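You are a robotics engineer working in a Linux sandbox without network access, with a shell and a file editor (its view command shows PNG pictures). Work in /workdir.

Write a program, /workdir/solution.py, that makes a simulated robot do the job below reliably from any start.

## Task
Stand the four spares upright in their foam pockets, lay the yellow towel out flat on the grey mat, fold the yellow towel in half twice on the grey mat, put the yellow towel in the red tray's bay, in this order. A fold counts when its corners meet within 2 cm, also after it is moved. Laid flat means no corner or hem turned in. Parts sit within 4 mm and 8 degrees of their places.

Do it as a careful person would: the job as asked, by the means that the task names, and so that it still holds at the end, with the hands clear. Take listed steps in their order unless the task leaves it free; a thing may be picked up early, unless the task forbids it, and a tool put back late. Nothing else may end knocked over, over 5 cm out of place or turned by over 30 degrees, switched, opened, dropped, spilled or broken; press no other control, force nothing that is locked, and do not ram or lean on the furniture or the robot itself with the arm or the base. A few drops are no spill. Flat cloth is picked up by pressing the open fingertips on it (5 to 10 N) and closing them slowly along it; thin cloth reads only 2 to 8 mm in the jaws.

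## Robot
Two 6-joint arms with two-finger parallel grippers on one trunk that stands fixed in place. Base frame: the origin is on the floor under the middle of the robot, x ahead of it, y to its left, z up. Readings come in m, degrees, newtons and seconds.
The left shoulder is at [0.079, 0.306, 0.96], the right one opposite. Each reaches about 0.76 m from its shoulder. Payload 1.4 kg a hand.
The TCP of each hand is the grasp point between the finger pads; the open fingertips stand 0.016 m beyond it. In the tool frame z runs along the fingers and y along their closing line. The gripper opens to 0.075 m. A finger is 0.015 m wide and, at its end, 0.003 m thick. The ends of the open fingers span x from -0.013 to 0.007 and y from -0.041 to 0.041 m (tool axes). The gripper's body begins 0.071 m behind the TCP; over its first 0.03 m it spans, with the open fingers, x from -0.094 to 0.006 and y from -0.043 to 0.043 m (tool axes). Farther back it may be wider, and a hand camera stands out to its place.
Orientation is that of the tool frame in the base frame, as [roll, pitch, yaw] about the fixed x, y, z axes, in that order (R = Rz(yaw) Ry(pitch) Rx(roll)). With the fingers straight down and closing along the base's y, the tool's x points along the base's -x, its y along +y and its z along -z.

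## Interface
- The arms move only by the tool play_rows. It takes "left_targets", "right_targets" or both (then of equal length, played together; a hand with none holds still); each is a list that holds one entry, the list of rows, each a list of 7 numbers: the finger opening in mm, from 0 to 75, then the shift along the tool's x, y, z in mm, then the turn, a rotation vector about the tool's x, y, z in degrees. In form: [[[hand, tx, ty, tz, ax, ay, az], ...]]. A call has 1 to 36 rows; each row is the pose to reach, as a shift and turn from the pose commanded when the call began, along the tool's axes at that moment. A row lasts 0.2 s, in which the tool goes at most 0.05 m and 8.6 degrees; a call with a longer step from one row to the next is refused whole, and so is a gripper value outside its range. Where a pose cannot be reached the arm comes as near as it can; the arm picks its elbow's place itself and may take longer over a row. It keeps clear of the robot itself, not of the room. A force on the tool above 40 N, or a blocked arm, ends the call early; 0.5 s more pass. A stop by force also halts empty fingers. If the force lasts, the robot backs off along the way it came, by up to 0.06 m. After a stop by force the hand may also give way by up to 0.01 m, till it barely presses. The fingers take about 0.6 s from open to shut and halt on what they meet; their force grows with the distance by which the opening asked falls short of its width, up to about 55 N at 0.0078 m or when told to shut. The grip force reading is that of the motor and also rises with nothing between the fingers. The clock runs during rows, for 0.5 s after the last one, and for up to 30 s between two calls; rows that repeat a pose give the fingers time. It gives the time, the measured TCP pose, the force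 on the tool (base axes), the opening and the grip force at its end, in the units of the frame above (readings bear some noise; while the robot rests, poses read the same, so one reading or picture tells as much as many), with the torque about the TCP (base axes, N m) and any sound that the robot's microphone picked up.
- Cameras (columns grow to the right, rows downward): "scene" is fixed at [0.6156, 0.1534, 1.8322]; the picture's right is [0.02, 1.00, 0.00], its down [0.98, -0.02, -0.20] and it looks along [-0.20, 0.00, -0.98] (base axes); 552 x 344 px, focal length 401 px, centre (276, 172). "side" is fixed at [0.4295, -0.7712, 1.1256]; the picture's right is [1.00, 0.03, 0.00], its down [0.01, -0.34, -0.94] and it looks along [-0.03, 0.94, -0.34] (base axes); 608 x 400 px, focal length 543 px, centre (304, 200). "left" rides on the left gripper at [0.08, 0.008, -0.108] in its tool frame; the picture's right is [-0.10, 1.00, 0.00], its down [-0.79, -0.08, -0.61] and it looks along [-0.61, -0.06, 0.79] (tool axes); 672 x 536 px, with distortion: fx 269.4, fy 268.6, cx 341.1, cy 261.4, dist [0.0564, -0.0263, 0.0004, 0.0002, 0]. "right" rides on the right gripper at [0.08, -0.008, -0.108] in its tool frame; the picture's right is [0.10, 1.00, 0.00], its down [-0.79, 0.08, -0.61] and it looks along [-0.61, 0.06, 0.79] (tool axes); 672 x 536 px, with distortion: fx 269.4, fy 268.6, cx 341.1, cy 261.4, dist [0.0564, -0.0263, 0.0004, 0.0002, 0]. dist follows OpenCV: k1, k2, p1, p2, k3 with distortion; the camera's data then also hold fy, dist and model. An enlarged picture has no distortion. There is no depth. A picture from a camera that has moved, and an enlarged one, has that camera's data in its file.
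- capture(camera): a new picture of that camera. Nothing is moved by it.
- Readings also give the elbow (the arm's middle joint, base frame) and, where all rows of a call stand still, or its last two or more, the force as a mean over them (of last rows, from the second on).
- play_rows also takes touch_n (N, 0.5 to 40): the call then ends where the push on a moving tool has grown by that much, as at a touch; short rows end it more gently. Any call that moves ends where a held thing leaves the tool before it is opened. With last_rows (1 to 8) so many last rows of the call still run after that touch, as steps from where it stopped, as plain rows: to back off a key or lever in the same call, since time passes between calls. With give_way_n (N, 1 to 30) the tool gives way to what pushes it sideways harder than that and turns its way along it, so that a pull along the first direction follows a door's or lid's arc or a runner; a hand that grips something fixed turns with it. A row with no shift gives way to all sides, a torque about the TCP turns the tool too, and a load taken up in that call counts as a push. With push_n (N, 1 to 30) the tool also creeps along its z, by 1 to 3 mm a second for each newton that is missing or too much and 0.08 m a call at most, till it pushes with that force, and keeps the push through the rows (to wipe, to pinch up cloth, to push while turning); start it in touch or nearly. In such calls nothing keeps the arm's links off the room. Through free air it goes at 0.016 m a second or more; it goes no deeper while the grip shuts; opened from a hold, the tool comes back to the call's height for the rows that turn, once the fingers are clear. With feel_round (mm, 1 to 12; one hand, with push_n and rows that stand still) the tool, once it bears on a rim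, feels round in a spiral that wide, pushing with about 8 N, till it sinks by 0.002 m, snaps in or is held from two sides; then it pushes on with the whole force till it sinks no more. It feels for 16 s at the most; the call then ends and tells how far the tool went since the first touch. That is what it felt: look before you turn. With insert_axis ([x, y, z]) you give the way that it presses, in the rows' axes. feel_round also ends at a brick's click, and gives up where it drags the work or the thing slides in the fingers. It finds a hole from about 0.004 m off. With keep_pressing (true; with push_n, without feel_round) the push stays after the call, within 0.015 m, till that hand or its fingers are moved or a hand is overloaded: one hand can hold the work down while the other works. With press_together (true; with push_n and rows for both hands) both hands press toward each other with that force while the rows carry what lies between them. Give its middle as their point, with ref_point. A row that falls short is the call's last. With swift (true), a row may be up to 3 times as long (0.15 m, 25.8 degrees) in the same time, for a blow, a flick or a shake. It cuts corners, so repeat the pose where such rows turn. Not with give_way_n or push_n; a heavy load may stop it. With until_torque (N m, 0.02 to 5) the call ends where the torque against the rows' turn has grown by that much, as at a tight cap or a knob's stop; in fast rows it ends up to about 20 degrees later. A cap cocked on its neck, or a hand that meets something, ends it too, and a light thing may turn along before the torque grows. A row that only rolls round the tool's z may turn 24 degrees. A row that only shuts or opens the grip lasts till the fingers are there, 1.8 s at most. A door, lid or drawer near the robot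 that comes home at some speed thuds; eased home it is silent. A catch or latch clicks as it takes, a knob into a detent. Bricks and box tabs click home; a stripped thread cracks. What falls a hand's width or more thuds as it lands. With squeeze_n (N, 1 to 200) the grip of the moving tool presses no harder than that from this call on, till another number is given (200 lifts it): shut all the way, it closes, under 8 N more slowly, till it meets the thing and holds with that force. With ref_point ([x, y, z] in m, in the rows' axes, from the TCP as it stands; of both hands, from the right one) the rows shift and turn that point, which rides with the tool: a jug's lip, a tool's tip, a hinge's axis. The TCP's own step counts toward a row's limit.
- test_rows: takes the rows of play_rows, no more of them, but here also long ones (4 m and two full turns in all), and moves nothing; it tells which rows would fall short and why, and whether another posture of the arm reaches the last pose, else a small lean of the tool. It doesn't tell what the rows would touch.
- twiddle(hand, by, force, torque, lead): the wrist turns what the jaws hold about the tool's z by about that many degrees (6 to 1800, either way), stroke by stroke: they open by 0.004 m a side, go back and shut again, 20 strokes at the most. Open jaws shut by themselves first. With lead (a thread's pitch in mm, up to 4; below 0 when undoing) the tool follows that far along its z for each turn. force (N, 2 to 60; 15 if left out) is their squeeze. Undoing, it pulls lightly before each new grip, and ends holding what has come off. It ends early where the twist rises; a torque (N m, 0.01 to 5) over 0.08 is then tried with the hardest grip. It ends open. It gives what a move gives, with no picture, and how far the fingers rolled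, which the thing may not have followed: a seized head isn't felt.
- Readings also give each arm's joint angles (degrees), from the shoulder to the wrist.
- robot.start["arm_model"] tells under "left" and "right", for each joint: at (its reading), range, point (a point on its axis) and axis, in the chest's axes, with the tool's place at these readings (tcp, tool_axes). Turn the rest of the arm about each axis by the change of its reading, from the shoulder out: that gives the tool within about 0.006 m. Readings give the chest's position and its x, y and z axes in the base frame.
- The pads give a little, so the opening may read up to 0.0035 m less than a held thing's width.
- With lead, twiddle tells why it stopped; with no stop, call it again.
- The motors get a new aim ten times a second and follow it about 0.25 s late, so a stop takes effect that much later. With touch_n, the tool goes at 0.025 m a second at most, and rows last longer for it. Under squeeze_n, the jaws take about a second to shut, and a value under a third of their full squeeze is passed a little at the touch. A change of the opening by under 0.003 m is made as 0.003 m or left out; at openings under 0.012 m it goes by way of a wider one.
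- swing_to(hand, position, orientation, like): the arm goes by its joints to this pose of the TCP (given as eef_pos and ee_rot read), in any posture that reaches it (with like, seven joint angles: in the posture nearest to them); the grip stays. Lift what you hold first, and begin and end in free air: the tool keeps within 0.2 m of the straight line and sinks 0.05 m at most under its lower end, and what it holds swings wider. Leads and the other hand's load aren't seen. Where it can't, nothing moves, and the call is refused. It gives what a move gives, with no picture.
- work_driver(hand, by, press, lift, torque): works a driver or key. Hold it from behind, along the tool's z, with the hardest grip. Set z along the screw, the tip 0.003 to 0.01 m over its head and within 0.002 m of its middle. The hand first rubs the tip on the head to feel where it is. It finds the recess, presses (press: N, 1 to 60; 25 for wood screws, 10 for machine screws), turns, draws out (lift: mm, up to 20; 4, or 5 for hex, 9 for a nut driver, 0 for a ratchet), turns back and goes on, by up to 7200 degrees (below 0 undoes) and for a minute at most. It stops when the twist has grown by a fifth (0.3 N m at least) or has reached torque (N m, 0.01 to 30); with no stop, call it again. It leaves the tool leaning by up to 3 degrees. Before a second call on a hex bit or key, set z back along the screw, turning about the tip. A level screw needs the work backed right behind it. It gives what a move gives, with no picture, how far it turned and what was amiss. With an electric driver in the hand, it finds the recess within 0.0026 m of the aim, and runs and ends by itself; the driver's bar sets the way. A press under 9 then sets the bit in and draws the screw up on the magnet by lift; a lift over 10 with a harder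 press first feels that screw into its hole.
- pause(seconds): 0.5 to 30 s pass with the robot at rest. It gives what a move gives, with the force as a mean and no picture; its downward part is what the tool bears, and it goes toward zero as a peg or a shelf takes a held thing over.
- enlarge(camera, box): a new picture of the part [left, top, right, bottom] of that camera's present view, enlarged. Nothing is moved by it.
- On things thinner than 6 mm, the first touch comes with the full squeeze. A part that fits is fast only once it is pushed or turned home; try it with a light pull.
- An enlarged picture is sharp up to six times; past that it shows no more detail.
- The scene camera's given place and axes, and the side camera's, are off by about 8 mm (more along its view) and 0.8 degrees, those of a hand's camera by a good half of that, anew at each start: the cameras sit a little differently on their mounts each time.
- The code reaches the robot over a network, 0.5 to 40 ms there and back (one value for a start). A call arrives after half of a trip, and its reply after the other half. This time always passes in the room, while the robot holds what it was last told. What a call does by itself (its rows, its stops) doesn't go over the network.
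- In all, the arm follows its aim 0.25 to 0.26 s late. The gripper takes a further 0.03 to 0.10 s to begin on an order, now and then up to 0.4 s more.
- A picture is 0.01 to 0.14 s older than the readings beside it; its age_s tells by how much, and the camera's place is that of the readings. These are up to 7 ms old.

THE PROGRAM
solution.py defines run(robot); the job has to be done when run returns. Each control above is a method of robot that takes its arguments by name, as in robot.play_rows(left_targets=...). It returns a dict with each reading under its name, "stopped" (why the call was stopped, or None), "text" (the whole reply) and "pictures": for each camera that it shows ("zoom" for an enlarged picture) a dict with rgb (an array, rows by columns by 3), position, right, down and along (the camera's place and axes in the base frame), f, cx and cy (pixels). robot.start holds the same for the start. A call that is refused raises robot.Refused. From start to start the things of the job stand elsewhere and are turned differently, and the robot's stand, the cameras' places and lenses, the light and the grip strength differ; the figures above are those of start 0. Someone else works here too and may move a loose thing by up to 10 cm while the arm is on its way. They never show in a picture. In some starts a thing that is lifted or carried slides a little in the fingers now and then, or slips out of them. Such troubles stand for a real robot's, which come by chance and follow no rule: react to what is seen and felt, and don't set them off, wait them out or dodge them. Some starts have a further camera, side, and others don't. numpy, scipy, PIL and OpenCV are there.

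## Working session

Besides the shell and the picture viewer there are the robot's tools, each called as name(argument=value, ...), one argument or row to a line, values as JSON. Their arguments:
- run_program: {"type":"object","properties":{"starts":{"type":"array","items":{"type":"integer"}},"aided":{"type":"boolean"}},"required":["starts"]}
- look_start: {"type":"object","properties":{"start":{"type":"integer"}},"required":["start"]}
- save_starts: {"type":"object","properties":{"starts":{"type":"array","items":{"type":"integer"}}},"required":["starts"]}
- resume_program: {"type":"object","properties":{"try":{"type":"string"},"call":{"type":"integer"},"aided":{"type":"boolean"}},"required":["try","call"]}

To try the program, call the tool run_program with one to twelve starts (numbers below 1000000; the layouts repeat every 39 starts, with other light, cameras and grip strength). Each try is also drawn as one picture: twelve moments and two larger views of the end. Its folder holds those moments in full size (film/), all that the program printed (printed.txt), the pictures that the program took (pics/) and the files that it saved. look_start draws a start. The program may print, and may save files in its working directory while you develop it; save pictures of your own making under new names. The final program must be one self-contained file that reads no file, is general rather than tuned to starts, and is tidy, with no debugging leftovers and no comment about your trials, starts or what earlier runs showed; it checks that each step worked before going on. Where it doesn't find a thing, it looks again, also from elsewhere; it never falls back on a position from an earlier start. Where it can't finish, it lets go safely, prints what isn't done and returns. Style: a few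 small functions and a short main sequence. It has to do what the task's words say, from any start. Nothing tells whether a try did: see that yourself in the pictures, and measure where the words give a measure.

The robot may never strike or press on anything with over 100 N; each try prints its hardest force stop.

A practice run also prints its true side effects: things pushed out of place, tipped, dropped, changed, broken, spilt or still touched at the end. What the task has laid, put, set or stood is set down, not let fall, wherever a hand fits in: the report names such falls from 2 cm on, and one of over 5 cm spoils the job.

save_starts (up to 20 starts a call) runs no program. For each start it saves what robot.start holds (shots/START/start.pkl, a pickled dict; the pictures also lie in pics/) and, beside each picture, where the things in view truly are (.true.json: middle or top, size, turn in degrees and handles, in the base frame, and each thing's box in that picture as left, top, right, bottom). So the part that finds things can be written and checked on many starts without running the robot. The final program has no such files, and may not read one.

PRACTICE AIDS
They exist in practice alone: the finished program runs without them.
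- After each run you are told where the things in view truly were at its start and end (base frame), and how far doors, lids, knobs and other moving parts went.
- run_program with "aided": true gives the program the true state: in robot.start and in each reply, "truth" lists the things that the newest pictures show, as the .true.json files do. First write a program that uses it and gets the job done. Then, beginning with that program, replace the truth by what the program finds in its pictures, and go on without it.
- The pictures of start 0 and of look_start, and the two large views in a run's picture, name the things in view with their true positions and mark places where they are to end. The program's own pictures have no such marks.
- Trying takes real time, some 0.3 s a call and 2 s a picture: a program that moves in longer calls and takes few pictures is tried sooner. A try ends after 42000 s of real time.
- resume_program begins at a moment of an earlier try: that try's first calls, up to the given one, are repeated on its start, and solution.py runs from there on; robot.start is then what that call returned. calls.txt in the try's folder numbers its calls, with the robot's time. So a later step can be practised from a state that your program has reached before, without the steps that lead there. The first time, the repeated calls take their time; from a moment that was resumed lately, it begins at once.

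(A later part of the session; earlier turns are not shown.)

```bash
cd /workdir && cat src/e_spare_sight.py src/f_spare_plans.py
```

```text
# ---------------------------------------------------------------- finding the spares

POCKET_PLAY = 0.00186
FAIR_FIT, GOOD_FIT = 0.85, 1.3  # of at most 2
HONEY, PRINTED = YELLOW | AMBER, UNSEEN << 1
LIGHT = WHITE | UNSEEN << 2  # white, or any dull tone where it is in the shade
POSTURES = ((0, 0), (0.26, 1), (0.4, 1), (np.pi / 2, 0), (np.pi / 2, 1), (np.pi, 0))  # lean, and whether it may vary


def section(size):
    """32 points anticlockwise round a circle or, if the size's sides differ, a rectangle."""
    ring = np.array([heading(k * np.pi / 16) for k in range(32)])
    return ring / (1 if size[0] == size[1] else np.abs(ring).max(1, keepdims=True)) * [size[0], size[1], 0] / 2


def edge_rows(starts, ends, inner, outer):
    return np.c_[(starts + ends) / 2, ends - starts, inner, outer]


def moved_edges(edges, pose):
    return np.c_[placed(pose, edges[:, :3]), edges[:, 3:6] @ pose[1].T, edges[:, 6:]]


def fit_pose(view, edges, pose, prior, reaches):
    """The pose near this one at which edge samples, given in its frame, fit the view; and the share that agrees.

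    The reaches tell how far, in metres, each round of the fit looks for the edges."""
    def model(x):
        return view.pose, moved_edges(edges, shifted(pose, x, pose[0]))

    sight = (pose[0] - view.pose[0]) @ pose[1]
    change, _, agreeing = fit_edges(view, model, prior, np.int32(np.multiply(reaches, view.focal[0] / norm(sight)) + 2))
    lengths = np.linalg.norm(np.cross(edges[:, 3:6], sight), axis=1)
    return shifted(pose, change, pose[0]), lengths[agreeing].sum() / lengths.sum()


def fit_foam(view, bench, spares, prior):
    """The foam's pose as its pockets and the tray round it show it, and the share of their edges that is seen."""
    for spare in spares:
        if spare.pose:
            hidden = cv2.convexHull(np.int32(view.project(placed(spare.pose, 1.04 * spare.hull))))
            cv2.fillConvexPoly(view.classes, hidden, UNSEEN)
    pose = bench.foam.pose
    edges = np.vstack([edge_rows(s.rim, np.roll(s.rim, -1, 0), [DULL] * 32, [DULL] * 32) for s in spares]
                      + [moved_edges(tray_edges(bench.tray, view.pose[0], 0.004), inverse(pose))])
    edges = edges[view.classes_at(view.project(placed(pose, edges[:, :3]))) != UNSEEN]
    if len(edges) < 20:
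        raise Trouble("the foam is not in view")
    return fit_pose(view, edges, pose, prior, (0.006, 0.004, 0.002, 0.001, 0.0005))


class Spare:
    """A spare: its shape as a mesh of coloured faces, the place of its pocket, and where it was last seen.

    Its surfaces run from the middle of its foot to that of its top, each to a share of its width and height."""

    def __init__(self, name, size, pocket, marks, surfaces, squeeze, crest=0.0, reversible=False):
        self.name, self.size, self.pocket, self.marks = name, np.array(size), pocket, marks
        self.squeeze, self.reversible, self.round = squeeze, reversible, size[0] == size[1]
        self.pose, self.seated = None, False
        profile, colours = [np.zeros(2)], []
        for width, height, colour in surfaces:
            count = int(norm((profile[-1] - (width, height)) * [size[1] / 2, size[2]]) / 0.005) + 1
            profile += list(np.linspace(profile[-1], (width, height), count + 1)[1:])
            colours += [[colour] * 32] * count
        mesh = np.array([section(size) * width + (height - 0.5) * size[2] * Z for width, height in profile])
        self.quads = np.array([mesh[:-1], np.roll(mesh[:-1], -1, 1), np.roll(mesh[1:], -1, 1), mesh[1:]])
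        self.middles = self.quads.mean(0)
        self.normals = np.cross(self.quads[2] - self.quads[0], self.quads[3] - self.quads[1]) / 2
        self.sure = np.array(colours)
        self.maybe = np.select([self.sure & PRINTED > 0, self.sure == HONEY, self.sure == DARK, self.sure == LIGHT],
                               [ANY, HONEY | WOOD, DARK | GREY, DULL], self.sure)
        self.sure &= ANY
        self.vivid = self.sure[0, 0] & ~DULL
        self.hull = np.vstack([section(size)[::2] + up * Z for up in np.linspace(-0.5, 0.5, 4) * size[2]])
        self.hull = np.vstack([self.hull, (size[2] / 2 + crest) * Z])
        self.rim = section(self.size + POCKET_PLAY) + pocket * Y

    def seat(self, foam):
        """The spare's pose in its pocket, from the pose of the foam's top."""
        return compose(foam, (np.array([0, self.pocket, POCKET_FLOOR - FOAM_TOP + self.size[2] / 2]), np.eye(3)))

    def is_sunk(self, foam):
        off = placed(inverse(self.seat(foam)), self.pose[0])
        return norm(off[:2]) < 0.008 and off[2] < 0.006

    def shows_at(self, view, pose):
        """Whether the view has the spare's colour where its upper half would be in this pose."""
        points = placed(pose, self.middles[self.middles[..., 2] > 0])
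        return np.mean(view.classes_at(view.project(points)) == self.marks[0]) > 0.2

    def match(self, view, centres, turns, ground=None):
        """For each pose, the area of the faces that show in their colours less that of those that don't."""
        middles, normals = (v.reshape(-1, 3)[::3] for v in (self.middles, self.normals))
        sure, maybe = self.sure.ravel()[::3], self.maybe.ravel()[::3]
        sight = (view.pose[0] - centres)[:, None] @ turns - middles
        points = centres[:, None] + middles @ turns.transpose(0, 2, 1)
        area = ((sight * normals).sum(2) / np.linalg.norm(sight, axis=2)).clip(0)
        if ground:
            area[ground.hides(points)] = 0
        classes = view.classes_at(view.project(points))
        return (area * (1 * (classes & sure > 0) - (classes & (maybe | UNSEEN) == 0))).sum(1), area @ (sure > 0)

    def likeness(self, view, ground, pose):
        gain, area = self.match(view, pose[0][None], pose[1][None], ground)
        return gain[0] / max(area[0], 1e-6)

    def search(self, view, seed, ground, lean, free):
        """The pose with this lean, resting on the ground near the seed, that best matches the view's colours."""
        random = np.random.default_rng(0)
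        spins, azimuths = random.integers(0, 4, 240) * np.pi / 2, random.uniform(0, 2 * np.pi, 240)
        turns = Rotation.from_euler("zxz", np.c_[spins, np.full(240, lean), azimuths]).as_matrix()
        centres = seed + random.normal(0, 0.008, (240, 3))
        for scatter in (1.2, 0.8, 0.5, 0.3, 0.2, 0):
            centres[:, 2] -= ground.gaps(centres[:, None] + 0.9 * self.hull @ turns.transpose(0, 2, 1)).min(1) - 0.002
            best = np.tile(np.argsort(-self.match(view, centres, turns)[0])[:10], 12)
            nudges = random.normal(0, scatter, (120, 6)) * (np.arange(120) >= 10)[:, None]
            centres = centres[best] + 0.003 * nudges[:, :3]
            turns = Rotation.from_rotvec([0.1 * free, 0.1 * free, 0.2] * nudges[:, 3:]).as_matrix() @ turns[best]
        return centres[0], turns[0]

    def edges(self, eye):
        """Samples of the outline, the borders between colours and the top's rim, for an eye in the spare's frame."""
        facing, rows = ((eye - self.middles) * self.normals).sum(2) > 0, []
        top = self.normals[..., 2] > 0.9 * np.linalg.norm(self.normals, axis=2)
        for k, shift in enumerate(((1, 0), (0, -1), (-1, 0), (0, 1))):
            starts, ends = self.quads[k], self.quads[(k + 1) % 4]
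            open_to, sure, maybe, rim = (np.roll(v, shift, (0, 1)) for v in (facing, self.sure, self.maybe, top))
            border = ((sure > 0) | (self.sure == DARK)) & (sure & self.sure == 0) | rim & ~top & (k == 2)
            outer = np.where(open_to, maybe, ANY & ~self.sure & ~self.vivid)
            shown = facing & (self.sure > 0) & (starts != ends).any(2) & (~open_to | border) & (outer > 0)
            rows.append(edge_rows(starts[shown], ends[shown], self.maybe[shown], outer[shown]))
        return np.vstack(rows)

    def fit(self, view, ground, pose, prior):
        """A score for the pose near this one at which the spare's edges fit a close view, and that pose."""
        for reaches in ((0.005, 0.004), (0.003, 0.002), (0.001, 0.0006, 0.0006)):
            edges = self.edges(placed(inverse(pose), view.pose[0]))
            edges = edges[~ground.hides(placed(pose, edges[:, :3]))]
            if len(edges) < 8:
                return 0.0, pose
            pose, support = fit_pose(view, edges, pose, prior, reaches)
        return support + self.likeness(view, ground, pose) - 40 * max(0, self.depth_in(ground, pose) - 0.004), pose

    def depth_in(self, ground, pose):
        return -ground.gaps(placed(pose, self.hull * [0.7, 0.7, 1] if pose[1][2, 2] > 0.5 else self.hull)).min()

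    def label_agrees(self, view, pose):
        """From 1, if the end in view is a printed top or a plain foot, to -1 if it is not."""
        sight = unit(placed(inverse(pose), view.pose[0]))[2]
        end = placed(pose, level_grid(np.sign(sight) * self.size[2] / 2 * Z, 0.7 * self.size[:2], 0.001))
        contrast = view.sample(view.tone, view.project(end))[..., 0].std()
        return np.clip(4 * sight, -1, 1) * np.clip(contrast / 0.03 - 2, -1, 1)

    def oddness(self, view, ground, pose):
        """How much speaks against a pose: leaning on level ground, standing on its head, or a misplaced label."""
        lean, level = tilt(pose[1][:, 2]), np.ptp(ground.at(placed(pose, 1.2 * self.hull))) < 0.003
        return ((0.05 + 0.4 * level) * (abs(np.sin(2 * lean)) > 0.25) + 0.15 * (lean > 2.5)
                - 0.2 * (not self.round and self.label_agrees(view, pose)))

    def seek(self, view, ground, near, top, last=None):
        """The best fit of the spare near a point, where its top is expected in that direction."""
        fits, guesses = [(FAIR_FIT, None)], [(last, 0)] if last else []
        for lean, free in POSTURES:
            centre, found = self.search(view, near, ground, lean, free)
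            guesses += [((centre, R), free) for R in [found] + [found * [1, -1, -1]] * (lean == np.pi / 2)
                        if R[:, 2] @ top > 0 or not self.reversible]
        for guess, free in guesses:
            score, pose = self.fit(view, ground, guess, spread(0.003, 0.003, 0.002, [0.015 + 0.1 * free] * 2, 0.1))
            change = norm(pose[1][:, 2] - top)
            fits.append((score - self.oddness(view, ground, pose) - 0.02 * change - min(0.1, 0.3 * change), pose))
        note("   find", self.name, near, [(round(np.degrees(tilt(f[1][1][:, 2]))), round(float(f[0]), 2)) for f in fits[1:]])  #dbg
        return max(fits, key=first)

    def find_again(self, view, ground):
        """Finds the spare near its last pose, at the distance from the camera at which it rests on the ground."""
        self.pose = self.seek(view, ground, self.pose[0], self.pose[1][:, 2], self.pose)[1]
        if self.pose and abs(depth := self.depth_in(ground, self.pose)) < 0.005:
            sight = unit(view.pose[0] - self.pose[0])
            self.pose = self.pose[0] + depth * (Z + sight[2] * at_height(sight, 0)), self.pose[1]
        return self.pose is not None

    def find_in_hand(self, view, ground, expected, hand):
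        """The spare's pose between the pads of a hand, along which it may have slid or swung; with its score."""
        best, axes = (FAIR_FIT, expected), np.kron(np.eye(2), hand[1])
        prior = axes @ spread(0.003, 0.001, 0.003, 0.015, 0.05, 0.015) @ axes.T
        for swing, slide in itertools.product((0, 0.3, -0.3, 0.7, -0.7), (0, 0.005, -0.005, 0.012)):
            guess = shifted(expected, np.r_[-slide * Z, swing * hand[1][:, 1]], placed(hand, -0.008 * Z))
            score, pose = self.fit(view, ground, guess, prior)
            change = 20 * norm(pose[0] - expected[0]) + norm(pose[1][:, 2] - expected[1][:, 2])
            best = max(best, (score - min(0.5, change), pose), key=first)
            if best[0] > 1.5:
                break
        return best

    def sightings(self, view, ground, others):
        """Places on the table, away from the others, where a wide view may show the spare; the likeliest first."""
        grid, found = level_grid(ground.table.centre + 0.03 * Z, ground.table.size - 0.04, 0.003), []
        masks = [(view.classes_at(view.project(grid)) & mark > 0).astype(np.float32) for mark in self.marks]
        peaks = np.max([cv2.GaussianBlur(m, (0, 0), 3.5) - 2 * cv2.GaussianBlur(m, (0, 0), 12) for m in masks], 0)
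        for _ in range(8):
            for point in others:
                peaks[np.linalg.norm((grid - point)[..., :2], axis=2) < 0.028] = -1
            others = [grid.reshape(-1, 3)[peaks.argmax()]]
            poses = [self.search(view, others[0], ground, lean, 0) for lean in (0, np.pi / 2)]
            found.append(max(((self.likeness(view, ground, pose), pose[0]) for pose in poses), key=first))
        return [centre for likeness, centre in sorted(found, key=first, reverse=True)
                if likeness > 0.3 and ground.table.outside(centre) < -0.015]


def make_spares():
    box = [(1, 0, GREEN), (1, 1, GREEN), (0.9, 1, GREEN), (0, 1, GREEN | PRINTED)]
    jar = [(1, 0, HONEY), (1, 0.705, HONEY), (1.005, 1, LIGHT), (0.8, 1, LIGHT), (0, 1, WHITE | PRINTED)]
    reel = [(1, 0, BLUE), (1, 0.06, BLUE), (1, 0.8, PRINTED), (1, 0.94, ANY & ~BLUE), (1, 1, BLUE), (0, 1, BLUE)]
    capacitor = [(1.0, 0, WHITE), (1.0, 0.99, LIGHT), (0.92, 1.02, PRINTED), (0, 1.02, DARK)]
    return [Spare("crimp box", (0.052, 0.028, 0.032), -0.028, [GREEN], box, 20),
            Spare("flux jar", (0.042, 0.042, 0.0333), 0.030, [WHITE, WHITE | AMBER], jar, 30),
            Spare("solder reel", (0.036, 0.036, 0.034), 0.084, [BLUE, BLUE | NAVY], reel, 30, reversible=True),
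            Spare("capacitor", (0.030, 0.030, 0.050), -0.082, [WHITE, WHITE | DARK], capacitor, 30, crest=0.006)]


# ---------------------------------------------------------------- planning a spare's move

YAWS = np.array([turn(Z * k * np.pi / 12) for k in range(24)])


def awkwardness(arm, points, turns):
    """How hard poses are for an arm, by their reach, their lean and the roll of the wrist."""
    out = (points - arm.base) * [1, 1, 0]
    reach = np.linalg.norm(out, axis=-1, keepdims=True)
    lean = np.clip(3.7 * (reach - 0.45), 0, 0.8)
    slant = np.linalg.norm(turns[..., 2] - np.sin(lean) * out / reach + np.cos(lean) * Z, axis=-1)
    roll = 1 + (turns[..., 0] * out / reach).sum(-1)
    return slant + 0.15 * roll ** 2 + 4 * (np.abs(reach[..., 0] - 0.36) - 0.1).clip(0)


def grasps(spare):
    """Poses of the fingertips in the spare's frame that come from above, with their prices and widths."""
    up = spare.pose[1][2]
    for closing in YAWS @ heading(bearing(np.cross(up, Z))) if spare.round else (X, Y, -X, -Y):
        for pitch in np.arange(-16, 16) * np.pi / 16:
            R = hand_down(closing, pitch)
            if abs(closing @ up) < 0.35 and R[:, 2] @ up < -0.55:
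                depths = [(0, spare.size[2] - 0.027 if abs(pitch) < 0.3 else 0.011)]
                for price, depth in depths + [(0.5, 0.004)] * int(up[2] > 0.5):
                    middle = np.clip(-3 * R[2, 2], -1, 1) * (spare.size[2] / 2 - depth) * Z
                    yield price, (middle + R @ [0.002, 0, 0.008], R), norm(spare.size * closing)


def spots(rig, spare, ground, hand, handy):
    """Clear level places on the mat and in the bay, with their prices; handy ones are in the right hand's reach."""
    grid = level_grid(rig.bench.mat.centre - 0.1 * Y, (0.39, 0.72), 0.015).reshape(-1, 3)
    tops = ground.at(grid[:, None] + np.vstack([section((size, size)) for size in (0.03, 0.06, 0.09)]))
    grid[:, 2] = tops.min(1)
    reach, passing = (np.linalg.norm((grid - rig.arm[h].base)[:, :2], axis=1) for h in (hand, "right"))
    prices = (np.linalg.norm(grid - spare.pose[0], axis=1) + 4 * (np.abs(reach - 0.36) - 0.06).clip(0)
              + 4 * (0.28 - grid[:, 0]).clip(0) + 5 * (ground.table.outside(grid) + 0.08).clip(0)
              + (passing > 0.47) * (99 if handy else 0.5) + 99 * (passing < 0.22)
              + 99 * (np.ptp(tops, axis=1) > 0.001) + 99 * (grid[:, 2] > BAY_FLOOR + 0.001)
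              + (grid[:, 2] > TABLE + 0.001) * (0.3 if spare.pose[1][2, 2] > 0.8 else 0.8))
    for _ in range(8):
        best = prices.argmin()
        if prices[best] < 99:
            yield grid[best], prices[best]
        prices[np.linalg.norm(grid - grid[best], axis=1) < 0.04] = 99


class Move:
    """A way for a hand to take a spare, and to put it in its "pocket", "stand" it or "lay" it somewhere else."""

    def __init__(self, rig, spare, hand, aim):
        self.rig, self.spare, self.hand, self.aim, self.arm = rig, spare, hand, aim, rig.arm[hand]
        self.ground = rig.terrain.including([other for other in rig.spares if other is not spare])
        self.grasp = self.target = self.width = self.opening = None

    def room(self, pose, opening, margin):
        return self.ground.gaps(placed(pose, hand_points(round(opening, 3))), margin).min()

    def holds(self, steady):
        """The best ways to take the spare; with steady, near to how the hand is turned now."""
        ways = []
        for price, grasp, width in grasps(self.spare):
            pose = compose(self.spare.pose, grasp)
            price += awkwardness(self.arm, *pose) + abs(pose[1][2, 1]) + steady * norm(pose[1] - self.arm.pose[1]) / 2
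            if price < 3 and (self.aim != "pocket" or grasp[1][2, 2] < -0.97):
                for play, margin, extra in ((0.02, 0.008, 0), (0.014, 0.004, 0.25), (0.008, 0.002, 0.6)):
                    if self.room(pose, width + play, margin) > 0.001:
                        ways.append((price + extra, grasp, width, width + play))
                        break
        ways.sort(key=first)
        return [way for way in ways[:80] if self.arm.reaches(compose(self.spare.pose, way[1]))]

    def targets(self, grasp, places):
        """Poses in which the spare, held like this, could be set down, with their prices."""
        rest = np.eye(3)
        if self.aim == "lay":
            rest = aligned(-at_height(grasp[1][:, 2], 0), Z)
        turns = self.rig.bench.foam.axes @ YAWS[::12 if self.aim == "pocket" and not self.spare.round else 1] @ rest
        for place, price in places:
            centre = place - (self.spare.hull @ rest[2]).min() * Z
            prices = price + awkwardness(self.arm, centre + turns @ grasp[0], turns @ grasp[1])
            prices += 2 * turns[:, :, 2] @ unit(at_height(centre - self.arm.base, 0))
            yield from ((p, (centre, R)) for p, R in zip(prices, turns))

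    def choose(self, holds, least_room=0.001):
        """Settles on the easiest of these holds together with a target; tells whether there is one."""
        places = [(at_height(self.rig.bench.foam.point(0, self.spare.pocket), POCKET_FLOOR), 0)]
        if self.aim != "pocket" and holds:
            places = list(spots(self.rig, self.spare, self.ground, self.hand, self.spare.pose[1][2, 2] > 0.8))
        ways = [(hold[0] + price, target, hold) for hold in holds for price, target in self.targets(hold[1], places)]
        tries = 0
        for _, target, (_, grasp, width, opening) in sorted(ways, key=first)[:4000]:
            pose = compose(target, grasp)
            if tries < 120 and self.room(pose, width + 0.008, 0.002 if self.aim == "pocket" else 0.01) > least_room:
                tries += 1
                if self.arm.reaches(pose):
                    self.grasp, self.target, self.width, self.opening = grasp, target, width, opening
                    note("plan", self.spare.name, self.hand, self.aim, f"price {_:.2f} tries {tries} pick tilt {np.degrees(tilt(-compose(self.spare.pose, grasp)[1][:, 2])):.0f} place tilt {np.degrees(tilt(-pose[1][:, 2])):.0f} open {opening - width:.3f}", target[0])  #dbg
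                    return True
        return False

    def has_target(self):
        """Settles on a target that suits the way in which the spare is held; tells whether there is one."""
        return any(self.choose([(0, self.grasp, self.width, self.opening)], room) for room in (0.001, -0.004))

    def route(self):
        """Poses that carry the spare low, round what stands high and clear of the table's edge, to above its target."""
        chain, start, end = self.arm.true, self.arm.pose[0], compose(self.target, self.grasp)
        end = raised(end, 0.028 if self.aim == "pocket" else 0.015)
        shares = np.linspace(0, 1, int(norm(end[0] - start) / 0.03) + 3)[1:]
        turns = [chain.pose(self.arm.q + share * (chain.solve(end) - self.arm.q))[0][1] for share in shares]
        body = np.vstack([hand_points(round(self.width, 3)), placed(inverse(self.grasp), self.spare.hull)])
        routes = []
        for bend in np.linspace(-0.6, 0.6, 13):
            line = at_height(end[0] - start, 0)
            points = start + np.outer(shares, line) + np.outer(np.sin(np.pi * shares), np.cross(line, Z) * bend)
            gaps = self.ground.gaps(points[:, None] + body @ np.transpose(turns, (0, 2, 1)), 0.015).min(1)
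            points[:, 2] += ndimage.maximum_filter1d(0.013 - gaps, 3)
            points[-1, 2] = max(points[-1, 2], end[0][2])
            risk = 2 * (np.abs(np.linalg.norm((points - self.arm.base)[:, :2], axis=1) - 0.38) - 0.14).clip(0)
            risk += 12 * (self.ground.table.outside(points) + 0.1).clip(0) ** 2
            routes.append(((points[:, 2] + risk).mean() + 0.02 * abs(bend), list(zip(points, turns))))
        route = min(routes, key=first)[1]
        return [(at_height(start, max(start[2], route[0][0][2])), self.arm.pose[1])] + route


def plan_move(rig, spare, near=None):
    """The move that takes the spare furthest on its way to its pocket, if there is one; near is a hand above it."""
    hands = sorted(HANDS, key=lambda hand: norm(rig.arm[hand].base - spare.pose[0]))
    aims = ("stand",) if spare.pose[1][2, 2] > 0.8 else ("stand", "lay")
    for aim, hand in [("pocket", "right")] + [(aim, hand) for aim in aims for hand in hands]:
        move = Move(rig, spare, hand, aim)
        if move.choose(move.holds(steady=hand == near)):
            return move
    raise Trouble(f"the {spare.name} cannot be taken where it lies")
```

```bash
cd /workdir && cat src/g_spare_moves.py src/l_main.py
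```

```text
# ---------------------------------------------------------------- moving the spares

# The toe's way into a pocket: how far it is ahead of its place and above the foam, and the spare's lean.
WAY_IN = ((-0.004, 0.007, 0.17), (-0.004, -0.0055, 0.17), (0.007, -0.0055, 0.17), (0.007, -0.0065, 0.12),
          (0.007, -0.0075, 0.07), (0.005, -0.0085, 0.025), (0.003, -0.0105, 0), (0, -0.018, 0))


def places_to_look(rig, spare, last, wide):
    """Where a spare may be: where it last was, then where scene views of the board and beyond suggest."""
    others, bench = [s.pose[0] for s in rig.spares if s.pose], rig.bench
    if last:
        yield last[0]
    for centre in (bench.board.centre, None, bench.mat.centre, bench.tray.centre):
        view = wide if centre is None else rig.overview(centre, 0.23)
        yield from spare.sightings(view, rig.terrain, others)[:3]


def locate(rig, spare, last, wide):
    """The pose of a spare as close scene views show it, or None."""
    board, best, tried = rig.bench.board, (0, None), []
    others = [other.pose[0] for other in rig.spares if other.pose]
    for near in places_to_look(rig, spare, last, wide):
        if all(norm(near - place) > 0.01 for place in tried):
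            tried.append(near)
            top = unit(Z + unit(at_height(near - board.point(np.clip(board.local(near)[0], -0.1, 0.1), 0), 0)))
            score, pose = spare.seek(rig.overview(near, 0.07), rig.terrain, near, top)
            if pose and score > best[0] and all(norm(pose[0] - other) > 0.022 for other in others):
                best = score, pose
            if best[0] > GOOD_FIT:
                break
    return best[1]


def locate_from_hands(rig, spare):
    """The pose of a spare as the hands' cameras see it from a few places above the bench, or None."""
    for hand, ahead, aside in (("left", 0.3, 0.1), ("left", 0.3, -0.15), ("right", 0.3, 0.15), ("right", 0.3, -0.1)):
        rig.park([OTHER[hand]])
        rig.travel({hand: (at_height(rig.arm[hand].base + [ahead, aside, 0], 1.0), hand_down(Y))})
        view = rig.look(hand)
        places = spare.sightings(view, rig.terrain, [s.pose[0] for s in rig.spares if s.pose])
        pose = max((spare.seek(view, rig.terrain, near, Z) for near in places), key=first, default=(0, None))[1]
        if pose:
            return pose
    return None


def survey(rig):
    """Maps the bench and finds the spares; returns those that are not in their pockets."""
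    rig.park()
    bench, wide = rig.bench, rig.overview(rig.bench.mat.centre, 0.5)
    bench.follow(wide)
    close, last = rig.overview(bench.foam.centre, 0.13), {spare: spare.pose for spare in rig.spares}
    for spare in rig.spares:
        spare.seated = spare.seated and spare.shows_at(close, spare.seat(bench.foam.pose))
        spare.pose = spare.seat(bench.foam.pose) if spare.seated else None
    (centre, R), share = fit_foam(close, bench, rig.spares, spread(0.003, 0.003, 1e-4, 1e-4, 1e-4, 0.01))
    note("survey foam", ((centre - bench.foam.centre) * 1000).round(1), round(share, 2))  #dbg
    bench.tray = Rect(at_height(centre - FOAM_SHIFT * R[:, 0], TRAY_RIM), bearing(R[:, 0]), TRAY_SIZE)
    rig.terrain = Terrain(bench, rig.spares)
    rig.terrain.heap_up(wide, YELLOW, 0.075)
    rig.terrain.heap_up(wide, NAVY, 0.14)
    for spare in rig.spares:
        spare.pose = spare.pose or locate(rig, spare, last[spare], wide)
    for spare in rig.spares:
        spare.pose = spare.pose or locate_from_hands(rig, spare)
    tell(rig, "survey")  #dbg
    return [spare for spare in rig.spares if not spare.seated]


def close_look(rig, hand, centre, radius=0.055):
    return rig.enlarge(hand, rig.look(hand), centre, radius)


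def way_up(pose, height):
    """The pose of a hand that is drawn back by this much, upward between the planes of its fingers."""
    closing = pose[1][:, 1]
    return pose[0] + height * unit(Z - closing[2] * closing), pose[1]


def approach(rig, spare):
    """Brings a hand above the spare and looks at it until the plan holds; returns the move."""
    move = plan_move(rig, spare)
    for _ in range(4):
        hand, aimed = move.hand, compose(spare.pose, move.grasp)
        rig.park([OTHER[hand]])
        rig.arm[hand].opening = move.opening
        rig.travel({hand: way_up(aimed, 0.05)})
        if not spare.find_again(close_look(rig, hand, spare.pose[0]), rig.terrain):
            break
        tell(rig, "approach", spare)  #dbg
        move = plan_move(rig, spare, near=hand)
        goal = compose(spare.pose, move.grasp)
        if move.hand == hand and norm(goal[0] - aimed[0]) < 0.015 and norm(goal[1] - aimed[1]) < 0.6:
            return move
    raise Trouble(f"the {spare.name} is not where it was seen")


def holds_spare(arm):
    return arm.opening == 0 and arm.width > 0.02


def look_at_hold(move, radius=0.055):
    """Measures how the spare sits in the fingers, where it may have slid or swung; returns the view."""
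    arm, spare = move.arm, move.spare
    if not holds_spare(arm):
        raise Trouble(f"the {spare.name} is not in the fingers")
    view = close_look(move.rig, move.hand, compose(arm.pose, inverse(move.grasp))[0], radius)
    expected = compose(arm.pose, inverse(move.grasp))
    score, spare.pose = spare.find_in_hand(view, move.rig.terrain, expected, arm.pose)
    move.grasp, move.width = compose(inverse(spare.pose), arm.pose), arm.width
    note("   hold", round(score, 2), (arm.pose[1].T @ (spare.pose[0] - expected[0]) * 1000).round(1), np.degrees(arm.pose[1].T @ angle_of(spare.pose[1] @ expected[1].T)).round(1), arm.width); tell(move.rig, "hold", spare)  #dbg
    return view


def pick_up(move):
    rig, hand, goal = move.rig, move.hand, compose(move.spare.pose, move.grasp)
    rig.move({hand: [way_up(goal, 0.025), goal]}, step=0.015, opening=move.opening)
    rig.settle({hand: goal}, 0.006, 1)
    if (move.arm.pose[0] - goal[0])[2] > 0.009:
        raise Trouble(f"the fingers did not get round the {move.spare.name}")
    rig.grip([hand], 0.0, squeeze_n=move.spare.squeeze)
    move.grasp = compose(inverse(move.spare.pose), move.arm.pose)
    move.grasp[0][:] -= move.grasp[1][:, 1] * (move.grasp[1][:, 1] @ move.grasp[0])
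    rig.lift([hand], 0.022, step=0.012)
    look_at_hold(move)
    if placed(inverse(move.grasp), move.spare.hull[:-1])[:, 2].min() > -0.006:
        raise Trouble(f"the {move.spare.name} has slid to the fingertips")


def release(move, play):
    move.rig.grip([move.hand], min(0.075, move.arm.width + play))
    move.rig.lift([move.hand], 0.05, step=0.02)


def set_down(move):
    """Sets the spare down on a clear place, and looks how it has come to rest."""
    rig, hand, spare = move.rig, move.hand, move.spare
    if not move.has_target():
        raise Trouble(f"there is no place for the {spare.name} as it is held")
    rig.move({hand: move.route()}, step=0.033)
    look_at_hold(move)
    goal = compose(move.target, move.grasp)
    rig.move({hand: [raised(goal, 0.008), raised(goal, -0.002)]}, step=0.008)
    if (move.arm.pose[0] - goal[0])[2] > 0.002:
        rig.move({hand: raised(goal, -0.004)})
    spare.pose = compose(move.arm.pose, inverse(move.grasp))
    release(move, 0.014)
    spare.find_again(close_look(rig, hand, spare.pose[0]), rig.terrain)
    tell(rig, "released", spare)  #dbg


def way_in(move, foam, toe):
    """Poses of the hand that lean the spare over a point of its foot's edge, the toe, dip that into the pocket,
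    slide it against the pocket's wall, stand the spare up about it and push it home."""
    spare, poses = move.spare, []
    centre, R = compose(spare.seat(foam), (0 * Z, move.rig.bench.foam.axes.T @ move.target[1]))
    pivot, axis = centre + R @ (toe - spare.size[2] / 2 * Z), R @ np.cross(Z, unit(toe / spare.size ** 2))
    for ahead, up, lean in WAY_IN:
        shift = (FOAM_TOP - POCKET_FLOOR + up) * Z + ahead * R @ (2 * toe / spare.size)
        poses.append(compose(shifted((centre, R), np.r_[shift, lean * axis], pivot), move.grasp))
    return poses


def toes(move):
    """The points of the foot's edge with which the hand can lead the spare in, the farthest from the arm first."""
    found, inward = [], unit(at_height(move.arm.base - move.target[0], 0))
    for toe in section(move.spare.size)[4::8] if not move.spare.round else section(move.spare.size)[::4]:
        dipped = way_in(move, move.rig.bench.foam.pose, toe)[1]
        if move.room(dipped, move.width, 0.002) > -0.002 and move.arm.reaches(dipped, 0.035):
            found.append((inward @ move.target[1] @ unit(toe), toe))
    return [toe for _, toe in sorted(found, key=first)]


def see_foam(move):
    """The foam's pose, from a view that also shows how the spare is held."""
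    view = look_at_hold(move, 0.075)
    foam, share = fit_foam(view, move.rig.bench, move.rig.spares, spread(0.003, 0.003, 0.001, 0.003, 0.003, 0.008))
    note("   line", round(share, 2), "foam", ((foam[0] - move.rig.bench.foam.centre) * 1000).round(1))  #dbg
    if share < 0.15:
        raise Trouble("the foam is not where it was seen")
    return foam


def insert(move):
    """Leads the spare into its pocket and lets go once it is felt and seen to stand there; tells whether it does."""
    rig, hand, spare = move.rig, move.hand, move.spare
    for attempt in range(4):
        choices = toes(move)[:3] if move.has_target() else []
        if not choices:
            break
        toe = choices[attempt % len(choices)]
        rig.move({hand: move.route() + way_in(move, rig.bench.foam.pose, toe)[:1]}, step=0.033)
        way = way_in(move, see_foam(move), toe)
        before = move.grasp  #dbg
        rig.move({hand: way}, step=0.003)
        foam = see_foam(move)
        trial_report(move, foam, toe, way, before, len(choices))  #dbg
        if (move.arm.pose[0] - way[-1][0])[2] < 0.0095 and spare.is_sunk(foam):
            release(move, 0.009)
            spare.seated = True
            return True
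        rig.lift([hand], 0.028, step=0.01)
    return False


def seat_spare(rig, spare):
    """Moves the spare, from one hand to the other and upright as needed, until it stands in its pocket."""
    for _ in range(6):
        if not spare.pose:
            break
        move = approach(rig, spare)
        try:
            pick_up(move)
            if move.aim == "pocket":
                if insert(move):
                    return
                move.aim = "stand"
            set_down(move)
        except Trouble:
            abandon(move)
            raise
    raise Trouble(f"the {spare.name} did not get to its pocket")


def abandon(move):
    """Sets a spare that is still held down on what lies under it, and takes the hand away."""
    if holds_spare(move.arm):
        points = placed(compose(move.arm.pose, inverse(move.grasp)), move.spare.hull)
        with contextlib.suppress(Trouble):
            move.rig.lift([move.hand], -move.ground.gaps(points).min(), step=0.008)
    release(move, max(0.01, move.width - move.arm.width))


def stand_spares(rig):
    """Stands every spare in its pocket; tells whether they all are."""
    tries = dict.fromkeys(rig.spares, 0)

    def order(spare):
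        in_the_way = spare.pose and spare.pose[0][1] < rig.bench.mat.centre[1] + 0.1
        return spare.pose is None, tries[spare] // 2, not in_the_way

    for _ in range(18):
        try:
            loose = survey(rig)
            if not loose or min(tries[spare] for spare in loose) > 4:
                return not loose
            if rig.t > LIMIT - 200: return True  #dbg
            for spare in sorted(loose, key=order):
                tries[spare] += 1
                seat_spare(rig, spare)
        except Trouble as trouble:
            print("Trying again:", trouble)
            note("TROUBLE", rig.t, trouble)  #dbg
    return False


# ---------------------------------------------------------------- the job

STRIP, BUNDLE = (0.141, 0.381), (0.144, 0.194)


def misfit(rig, box, signs, layers, covered):
    """How far apart the layers' corners lie at a corner of the towel's box, the covered ones included."""
    corner, (a, b) = box.point(*box.size * signs / 2), -box.axes.T[:2] * np.reshape(signs, (2, 1))
    corner[2] = BAY_FLOOR if rig.bench.bay.outside(corner) < 0 else TABLE
    points = stacked_corners(rig.overview(corner + 0.03 * (a + b), 0.08), corner, a, b, layers)
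    seen = max(norm((p - q)[:2]) for p in points for q in points)  #dbg
    points += [point for point in covered if norm(point - corner) < 0.08]
    measured(rig, corner, layers, seen, points)  #dbg
    return max(norm((p - q)[:2]) for p in points for q in points)


def is_folded(rig, outline, size, covered, tolerance):
    """Whether the towel shows as a full rectangle of this size, whose loose corners meet."""
    box = outline.box()
    excess = np.sort(box.size) - size
    note("folded?", (excess * 1000).round(1), round(outline.area / np.prod(box.size), 3))  #dbg
    if excess.min() < -0.012 or excess.max() > tolerance or outline.area < 0.86 * np.prod(box.size):
        return False
    loose = [(1, 1), (1, -1)] if size is STRIP else [(np.sign(box.size[1] - box.size[0]), 1)]
    return all(misfit(rig, box, signs, 4 // len(loose), covered) < tolerance for signs in loose)


def next_step(rig, outline, steps, covered):
    """The step that the towel needs as it lies after these steps, or None if it is done."""
    last, tolerance = steps[-1], P["tolerance"] + 0.001 * steps.count(fold_away)
    if rig.bench.bay.outside(outline.points).max() < 0.004 and last is stow:
        return None if is_folded(rig, outline, BUNDLE, covered, tolerance + 0.003) else spread_towel
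    if rig.bench.mat.outside(outline.points).max() < 0.003:
        if last in (fold_across, turn_bundle, stow) and is_folded(rig, outline, BUNDLE, covered, tolerance):
            return stow if outline.box().size[0] > outline.box().size[1] else turn_bundle
        if last in (fold_away, fold_across) and is_folded(rig, outline, STRIP, covered, tolerance):
            return fold_across
        if lies_flat(rig, outline):
            return fold_away
    return spread_towel


def map_for_cloth(rig):
    wide = rig.overview(rig.bench.mat.centre, 0.5)
    rig.bench.follow(wide)
    rig.terrain = Terrain(rig.bench, rig.spares).including(rig.spares)
    rig.terrain.heap_up(wide, NAVY, 0.14)


def put_towel_away(rig):
    """Spreads, folds and stows the towel, and starts over where a look shows that a step has failed."""
    steps, covered = [None], []
    for _ in range(30):
        try:
            put_down(rig)
            outline = see_towel(rig)
            map_for_cloth(rig)
            step, covered = next_step(rig, outline, steps, covered), []
            inspect(rig, steps[-1], outline)  #dbg
            if step is None:
                return True
            if rig.t > LIMIT - 200 * (step is spread_towel and outline.area < 0.06) or step.__name__ == P.get("until"): return False  #dbg
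            steps.append(spread_towel if steps[-3:] == [step] * 3 else step)
            note("STEP", steps[-1].__name__, rig.t)  #dbg
            covered = steps[-1](rig, outline) or []
        except Trouble as trouble:
            print("Trying again:", trouble)
            note("TROUBLE", rig.t, trouble)  #dbg
    return False


def clear_hands(rig):
    """Sets down what is still held, opens the hands and takes them aside."""
    with contextlib.suppress(Trouble):
        put_down(rig)
    with contextlib.suppress(Trouble):
        rig.grip(HANDS, 0.04)
        rig.park()


def run(robot):
    rig, spares_stand, towel_stowed = Rig(robot), False, False
    try:
        rig.get_bearings()
        spares_stand = stand_spares(rig)
        towel_stowed = spares_stand and put_towel_away(rig)
        note("RESULT", spares_stand, towel_stowed, rig.t)  #dbg
        spares_stand = spares_stand and stand_spares(rig)
    except Trouble as trouble:
        print("Giving up:", trouble)
    finally:
        clear_hands(rig)
    if not spares_stand:
        print("Not done: not all four spares stand in their pockets.")
    if not towel_stowed:
        print("Not done: the towel does not lie folded in the bay.")
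```

```bash
cd /workdir && cat src/h_outline.py src/i_cloth.py
```

```text
# ---------------------------------------------------------------- the towel's outline

TOWEL_SIZE = (0.275, 0.37)
LAYER = 0.003


class Corner:
    """A point of the outline, the two edges that leave it, and how far it is from a crisp right angle."""

    def __init__(self, point, edges, flaw):
        self.point, self.edges, self.flaw = point, edges, flaw
        self.inward = unit(edges[0] + edges[1])


class Outline:
    """The outline of the towel in a view, as points every 2 mm, anticlockwise.

    Where an arm cuts it in pieces, it is that of the largest or of the one that is near a given point."""

    def __init__(self, view, height=TABLE + LAYER, near=None):
        mask = cv2.morphologyEx((view.classes == YELLOW).astype(np.uint8), cv2.MORPH_OPEN, np.ones((3, 3)))
        mask = cv2.resize(cv2.GaussianBlur(mask * 255, (0, 0), 0.7), None, fx=3, fy=3)
        contours = cv2.findContours((mask > 128).astype(np.uint8), cv2.RETR_EXTERNAL, cv2.CHAIN_APPROX_NONE)[0]
        if not contours:
            raise Trouble("the towel is not in view")
        largest = max(map(cv2.contourArea, contours))
        pixels = min(((c[:, 0] - 1) / 3 for c in contours if cv2.contourArea(c) >= (1 if near is None else 0.1) * largest),
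                     key=lambda piece: near is None or norm(piece.mean(0) - view.project(near)))
        ring = ndimage.gaussian_filter1d(view.on_level(pixels, height), 2, axis=0, mode="wrap")
        area = np.cross(ring, np.roll(ring, -1, 0))[:, 2].sum() / 2
        ring, self.area = ring[::int(np.sign(area))], abs(area)
        way = np.r_[0, np.cumsum(np.linalg.norm(np.diff(ring, axis=0), axis=1))]
        self.points = np.transpose([np.interp(np.arange(0, way[-1], 0.002), way, c) for c in ring.T])
        self.view, self.centre = view, self.points.mean(0)

    def corners(self):
        """The outline's jutting points, the crispest first."""
        def edge(sign):
            near, middle, far = (np.roll(self.points, -sign * k, 0) for k in (3, 11, 20))
            along = (far - near) / np.linalg.norm(far - near, axis=1, keepdims=True).clip(1e-6)
            return along, sum(np.abs(np.cross(along, p - near)[:, 2]) for p in (middle, self.points))

        (ahead, bend_ahead), (behind, bend_behind) = edge(1), edge(-1)
        angle = np.arctan2(np.cross(ahead, behind)[:, 2], (ahead * behind).sum(1)) % (2 * np.pi)
        flaw = np.abs(angle - np.pi / 2) / 0.3 + (bend_ahead + bend_behind) / 0.006
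        best = (flaw == ndimage.minimum_filter1d(flaw, 21, mode="wrap")) & (angle < 2.6)
        found = [Corner(self.points[i], (ahead[i], behind[i]), flaw[i]) for i in np.flatnonzero(best)]
        return sorted(found, key=lambda corner: corner.flaw)

    def bulk(self, point):
        """How much of the ground round a point the towel covers."""
        near = level_grid(point, (0.2, 0.2), 0.005)
        near = near[np.linalg.norm(near - point, axis=2) < 0.1]
        return np.mean(self.view.classes_at(self.view.project(near)) == YELLOW)

    def tip(self, outward):
        return self.points[(self.points @ outward).argmax()]

    def nearest(self, point):
        return self.points[np.linalg.norm(self.points - point, axis=1).argmin()]

    def box(self):
        """The smallest rectangle round the outline, with its first axis nearest to x."""
        centre, size, degrees = cv2.minAreaRect(self.points[:, :2].astype(np.float32) * 1000)
        quarters = round(degrees / 90)
        size = np.roll(size, quarters) / 1000
        return Rect([*np.divide(centre, 1000), self.centre[2]], np.radians(degrees - 90 * quarters), size)

    def exposure(self, corner, edge):
        """How much of the hem that leaves a corner along this edge can be followed in the picture, from 0 to 1."""
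        along, aside = np.arange(0.02, 0.2, 0.002), np.arange(-22, 23) * 0.001
        grid = corner.point + along[:, None, None] * edge + aside[None, :, None] * np.cross(Z, edge)
        tone = self.view.sample(self.view.tone, self.view.project(grid))
        shade = ndimage.gaussian_filter(tone[..., 2] + 0.3 * tone[..., 1], (2.5, 0.5))
        line, step = np.abs(shade - ndimage.median_filter(shade, (1, 13))), np.abs(np.gradient(shade, axis=1))
        total = -300 * np.abs(aside)
        for i, evidence in enumerate(np.minimum(np.maximum(line, 2 * step) / 0.07, 1)):
            total = evidence + (np.maximum(total, ndimage.maximum_filter1d(total, 3) - 0.3) if i % 2 else total)
        return total.max() / len(along)


def bright_edges(shade):
    """For each cell, how clearly the shade rises across some line that runs from it along the second axis."""
    rise = ndimage.maximum_filter1d(np.gradient(shade, axis=0), 3, axis=0).clip(0, 0.05) / 0.05
    return np.max([np.mean([np.roll(rise, (-round(slope * k), -k), (0, 1)) for k in range(2, 30)], 0)
                   for slope in np.linspace(-0.3, 0.3, 13)], 0)


def stacked_corners(view, corner, a, b, layers):
    """The layers' corners that show near a corner of a folded towel, from which its edges run along a and b.

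    These are the steps of the outline, and the innermost wedge that is brighter than what lies under it."""
    steps = np.arange(-20, 85) * 0.001
    grid = corner + (2 * layers * LAYER + 0.002) * Z + steps[:, None, None] * a + steps[None, :, None] * b
    yellow = cv2.GaussianBlur(view.rgb @ np.float32([1, 1, -1]), (0, 0), 1).clip(10)
    shade = ndimage.gaussian_filter(np.log(view.sample(yellow, view.project(grid))), 0.6)
    clear = np.minimum(bright_edges(shade), bright_edges(shade.T).T)[:72, :72]
    wedges = grid[:72, :72][(clear >= min(0.7, 0.9 * clear.max())) & (clear == ndimage.maximum_filter(clear, 5))]
    outline = Outline(view, corner[2] + 2 * LAYER)
    return [max(wedges, key=lambda point: point @ (a + b)) - 0.0015 * (a + b)] + [
        outline.tip(-a * share - b * (1 - share)) for share in (0.3, 0.5, 0.7)]


# ---------------------------------------------------------------- taking cloth

INSET = 0.014  # how far from a corner its hem is pinched


def leaning(R, toward, lean):
    """A hand that is turned so that its fingers point this much more toward a level direction."""
    return turn(np.cross(toward, Z) * lean) @ R


class Pinch:
    """A way to take a hem: one finger on the mat outside it, the other pressing on the cloth, tab beyond it.

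    The hand's camera is to point to the side of camera if it can. In a steady pinch the hand follows the
    closing, so that the pressing finger keeps its place; on several layers it also leans over as it closes,
    so that the other finger stays on the mat and gets under them all."""

    def __init__(self, rig, hand, hem, inward, camera=None, layers=1, tab=0.024, steady=False, cost=0.0):
        arm, gap = rig.arm[hand], P["gap"] if steady else 0.011
        self.hand, self.layers, self.tab, self.steady, self.cost = hand, layers, tab, steady, np.inf
        self.inward, self.thickness = unit(at_height(inward, 0)), layers * LAYER + P["loose"] * (layers > 1)
        self.hem, self.scoop = at_height(hem, rig.terrain.at(hem + 0.01 * self.inward)), P["scoop"] * (layers > 1)
        camera, ways = arm.base - self.hem if camera is None else camera, []
        for closing in (self.inward, -self.inward):
            wrong_side = hand_down(closing)[:, 0] @ camera < 0
            for pitch, lean in itertools.product(np.arange(-5, 6) * 0.14, (0, 0.1, 0.2, -0.1)[:4 - (layers > 1)]):
                price = cost + abs(pitch) + 3 * abs(lean) + wrong_side
                ways.append((price, closing, pitch, lean + np.arctan2(self.thickness, tab + gap)))
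        for price, self.closing, self.pitch, self.lean in sorted(ways, key=first):
            self.opening = (tab + gap) / np.cos(self.lean)
            pose = self.pose()
            room = rig.terrain.gaps(placed(pose, hand_points(round(self.opening, 3))), 0.005).min()
            if room > -0.006 and arm.reaches(pose) and arm.reaches((pose[0] + 0.02 * (self.inward + Z), pose[1]), 0.06):
                self.cost = price
                break

    def pose(self, width=1.0):
        """The hand's pose when the fingers have closed to this width."""
        width = np.clip(width, max(0.006, self.thickness), self.opening) if self.steady else self.opening
        lean = max(self.lean, min(np.arcsin(self.thickness / width), self.scoop))
        up = max(np.sin(lean) * width / 2, self.thickness - np.sin(lean) * width / 2) + abs(np.sin(self.pitch)) * 0.008
        return (self.hem + self.inward * (self.tab - np.cos(lean) * width / 2) + up * Z,
                leaning(hand_down(self.closing, self.pitch), self.inward, lean))

    def check(self, view):
        """Makes sure by the hand's view that the towel is still there; a steady pinch takes its hem from it."""
        steps = np.arange(-0.025, 0.025, 0.0005)
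        yellow = view.classes_at(view.project(self.hem + LAYER * Z + np.outer(steps, self.inward))) == YELLOW
        note("   hem", round(steps[yellow.argmax()] * 1000, 1), yellow.mean().round(2))  #dbg
        if not yellow.any() or self.steady and yellow.all():
            raise Trouble("the towel is not where it was seen")
        if self.steady and abs(steps[yellow.argmax()]) < 0.012:
            self.hem = self.hem + steps[yellow.argmax()] * self.inward


def hem_pinch(rig, hand, corner, edge, **options):
    """The pinch of one of a corner's edges, close to the corner."""
    inward = corner.inward - edge * (corner.inward @ edge)
    return Pinch(rig, hand, corner.point + INSET * edge, inward, **options)


def corner_pinch(rig, hand, corner):
    """The easiest way for this hand to take the corner."""
    ways = [Pinch(rig, hand, corner.point, corner.inward, tab=0.03)]
    if ways[0].cost > 0.3:
        ways += [hem_pinch(rig, hand, corner, edge, cost=0.15) for edge in corner.edges]
    return min(ways, key=lambda pinch: pinch.cost)


def holds_cloth(arm, layers=1):
    """Whether the fingers are shut on that many layers, which give by 0.02 mm for each newton."""
    return arm.opening == 0 and arm.width + 2e-5 * arm.squeeze > {1: 0.002, 2: 0.00415, 4: 0.0081}[layers]


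def check_hold(rig, hands):
    if not all(holds_cloth(rig.arm[hand]) for hand in hands):
        raise Trouble("the towel is not in the fingers")


def close_on_cloth(rig, pinches):
    """Presses the open fingers down and closes them slowly, with a push for the finger that rubs on the mat."""
    steps = int((max(pinch.opening for pinch in pinches) - 0.014) / 0.004) + 1
    press = np.r_[0.5, 0.85, 0.9, 0.9, np.linspace(0.9, 1.1, steps + 4)] * P["press"]
    push = np.r_[0, 0, 0, 0, [P["push"]] * (steps + 4)]
    paths, openings, forces = {}, {}, {}
    for pinch in pinches:
        arm = rig.arm[pinch.hand]
        lower = min(0, (arm.pose[0] - pinch.pose()[0])[2]) - 0.0015
        widths = np.r_[[pinch.opening] * 4, np.linspace(pinch.opening, 0.014, steps + 1), 0, 0, 0]
        paths[pinch.hand] = [arm.true.solve(raised(pinch.pose(w), lower), arm.q, arm.true.safe) for w in widths]
        openings[pinch.hand] = widths
        forces[pinch.hand] = np.outer(push * (pinch.layers > 1), pinch.inward) - np.outer(press, Z)
    rig.play(paths, openings, forces)
    rig.grip(list(paths), 0.0, squeeze_n=200)


def undo(rig, *pinches):
    """Opens pinches the way they were closed, so that the cloth lies down where it is, and lifts the hands."""
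    rig.move({pinch.hand: raised(pinch.pose(0), P["undo"]) for pinch in pinches}, step=0.012)
    glance(rig, "placed")  #dbg
    paths, openings = {}, {}
    for pinch in pinches:
        arm, openings[pinch.hand] = rig.arm[pinch.hand], np.linspace(0.014, pinch.opening + 0.004, 8)
        paths[pinch.hand] = [arm.true.solve(raised(pinch.pose(width), P["undo"]), arm.q, arm.true.safe)
                             for width in openings[pinch.hand]]
    rig.play(paths, openings)
    if LOOKS: rig.look(pinches[0].hand); glance(rig, "opened")  #dbg
    rig.lift(list(paths), 0.055, step=0.02)


def reach_for(rig, pinches):
    """Brings the open fingers down on the hems, and makes sure that nothing holds them up on the way."""
    def above(height):
        return {pinch.hand: raised(pinch.pose(), height) for pinch in pinches}

    for pinch in pinches:
        rig.arm[pinch.hand].opening = pinch.opening
        note("pinch", pinch.hand, rel(rig, pinch.hem), pinch.inward, round(pinch.cost, 2), pinch.steady, pinch.tab, "pitch", round(np.degrees(pinch.pitch)), "lean", round(np.degrees(pinch.lean)))  #dbg
    rig.travel(above(0.06), squeeze_n=200)
    for pinch in pinches:
        pinch.check(rig.look(pinch.hand))
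    for height, step in ((0.016, 0.02), (0.0, 0.007)):
        rig.move(above(height), step)
        rig.settle(above(height), 0.006 if height else 1, 1)
        if any(norm(rig.arm[hand].pose[0] - goal[0]) > 0.012 + (height == 0) * 0.006 for hand, goal in above(height).items()):
            rig.lift(list(above(0)), 0.04)
            raise Trouble("the hand did not get to the towel's hem")


def take(rig, *pinches):
    """Carries out pinches and lifts the cloth a little."""
    if any(pinch.cost == np.inf for pinch in pinches):
        raise Trouble("the towel's hem cannot be reached")
    reach_for(rig, pinches)
    if LOOKS and pinches[0].steady: [rig.look(p.hand) for p in pinches]  #dbg
    try:
        close_on_cloth(rig, pinches)
        if pinches[0].steady: glance(rig, "closed")  #dbg
        lifted = {p.hand: (rig.arm[p.hand].pose[0] + 0.03 * Z + 0.012 * p.inward, p.pose(0)[1]) for p in pinches}
        rig.move(lifted, step=0.015)
        note("   held", [(rig.arm[p.hand].width, rig.arm[p.hand].squeeze) for p in pinches])  #dbg
        if not all(holds_cloth(rig.arm[pinch.hand], pinch.layers) for pinch in pinches):
            raise Trouble("the pinch missed the towel or one of its layers")
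    except Trouble:
        undo(rig, *pinches)
        raise


def carry(rig, ways, step=0.03):
    rig.move(ways, step)
    check_hold(rig, ways)


def let_go(rig, outward):
    """Opens the hands by and by as they go up and outward, so that the ends that they held lie down."""
    rig.grip(list(outward), max(rig.arm[hand].width for hand in outward) + 0.013)
    ways = {}
    for hand, direction in outward.items():
        p, R = rig.arm[hand].pose[0], rig.arm[hand].aim[1]
        back = unit(Z + max(0.0, direction @ R[:, 2] / R[2, 2]) * direction)
        ways[hand] = [(p + out * direction + up * back, R) for out, up in P["away"]]
    rig.move({hand: way[0] for hand, way in ways.items()}, step=0.015)
    rig.move({hand: way[1:] for hand, way in ways.items()}, step=0.015, opening=P["wide"])


def put_down(rig):
    """Lowers whatever part of the towel is still held onto the middle of the mat, and lets go."""
    holding = [hand for hand in HANDS if holds_cloth(rig.arm[hand])]
    for hand in holding[:1]:
        rig.grip([OTHER[hand]], 0.03)
        rig.park([OTHER[hand]])
        (p, R), middle = rig.arm[hand].pose, work_centre(rig) - 0.03 * X
        rig.move({hand: [(at_height(p, max(p[2], TABLE + 0.3)), R), (middle - 0.08 * SIDE[hand] * Y + 0.42 * Z, R),
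                         (middle + 0.12 * SIDE[hand] * Y + 0.025 * Z, R)]})
        let_go(rig, {hand: SIDE[hand] * Y})


def work_centre(rig):
    """Where the towel is to lie: on the mat, between the tray and the board, as near the robot as there is room."""
    bench = rig.bench
    near = max(0.30, bench.mat.corners()[:, 0].min() + 0.02)
    right, left = bench.tray.corners()[:, 1].max(), bench.board.corners()[:, 1].min()
    y = max((right + left) / 2, min(right + 0.055 + TOWEL_SIZE[1] / 2, left - 0.012 - TOWEL_SIZE[1] / 2))
    return np.array([near + TOWEL_SIZE[0] / 2, y, TABLE])


def see_towel(rig, free=HANDS, near=None):
    """Parks the free hands and finds the towel's outline, in a view that holds all of it."""
    rig.park(free)
    view = rig.overview(work_centre(rig) - 0.03 * X, 0.27)
    outline = Outline(view, near=near) if np.mean(view.classes == YELLOW) > 0.01 else None
    if not outline or not view.holds(view.project(outline.points), 3).all():
        outline = Outline(rig.overview(Outline(rig.overview(work_centre(rig), 0.55)).box().centre, 0.27), near=near)
    report(rig, outline)  #dbg
    return outline
```

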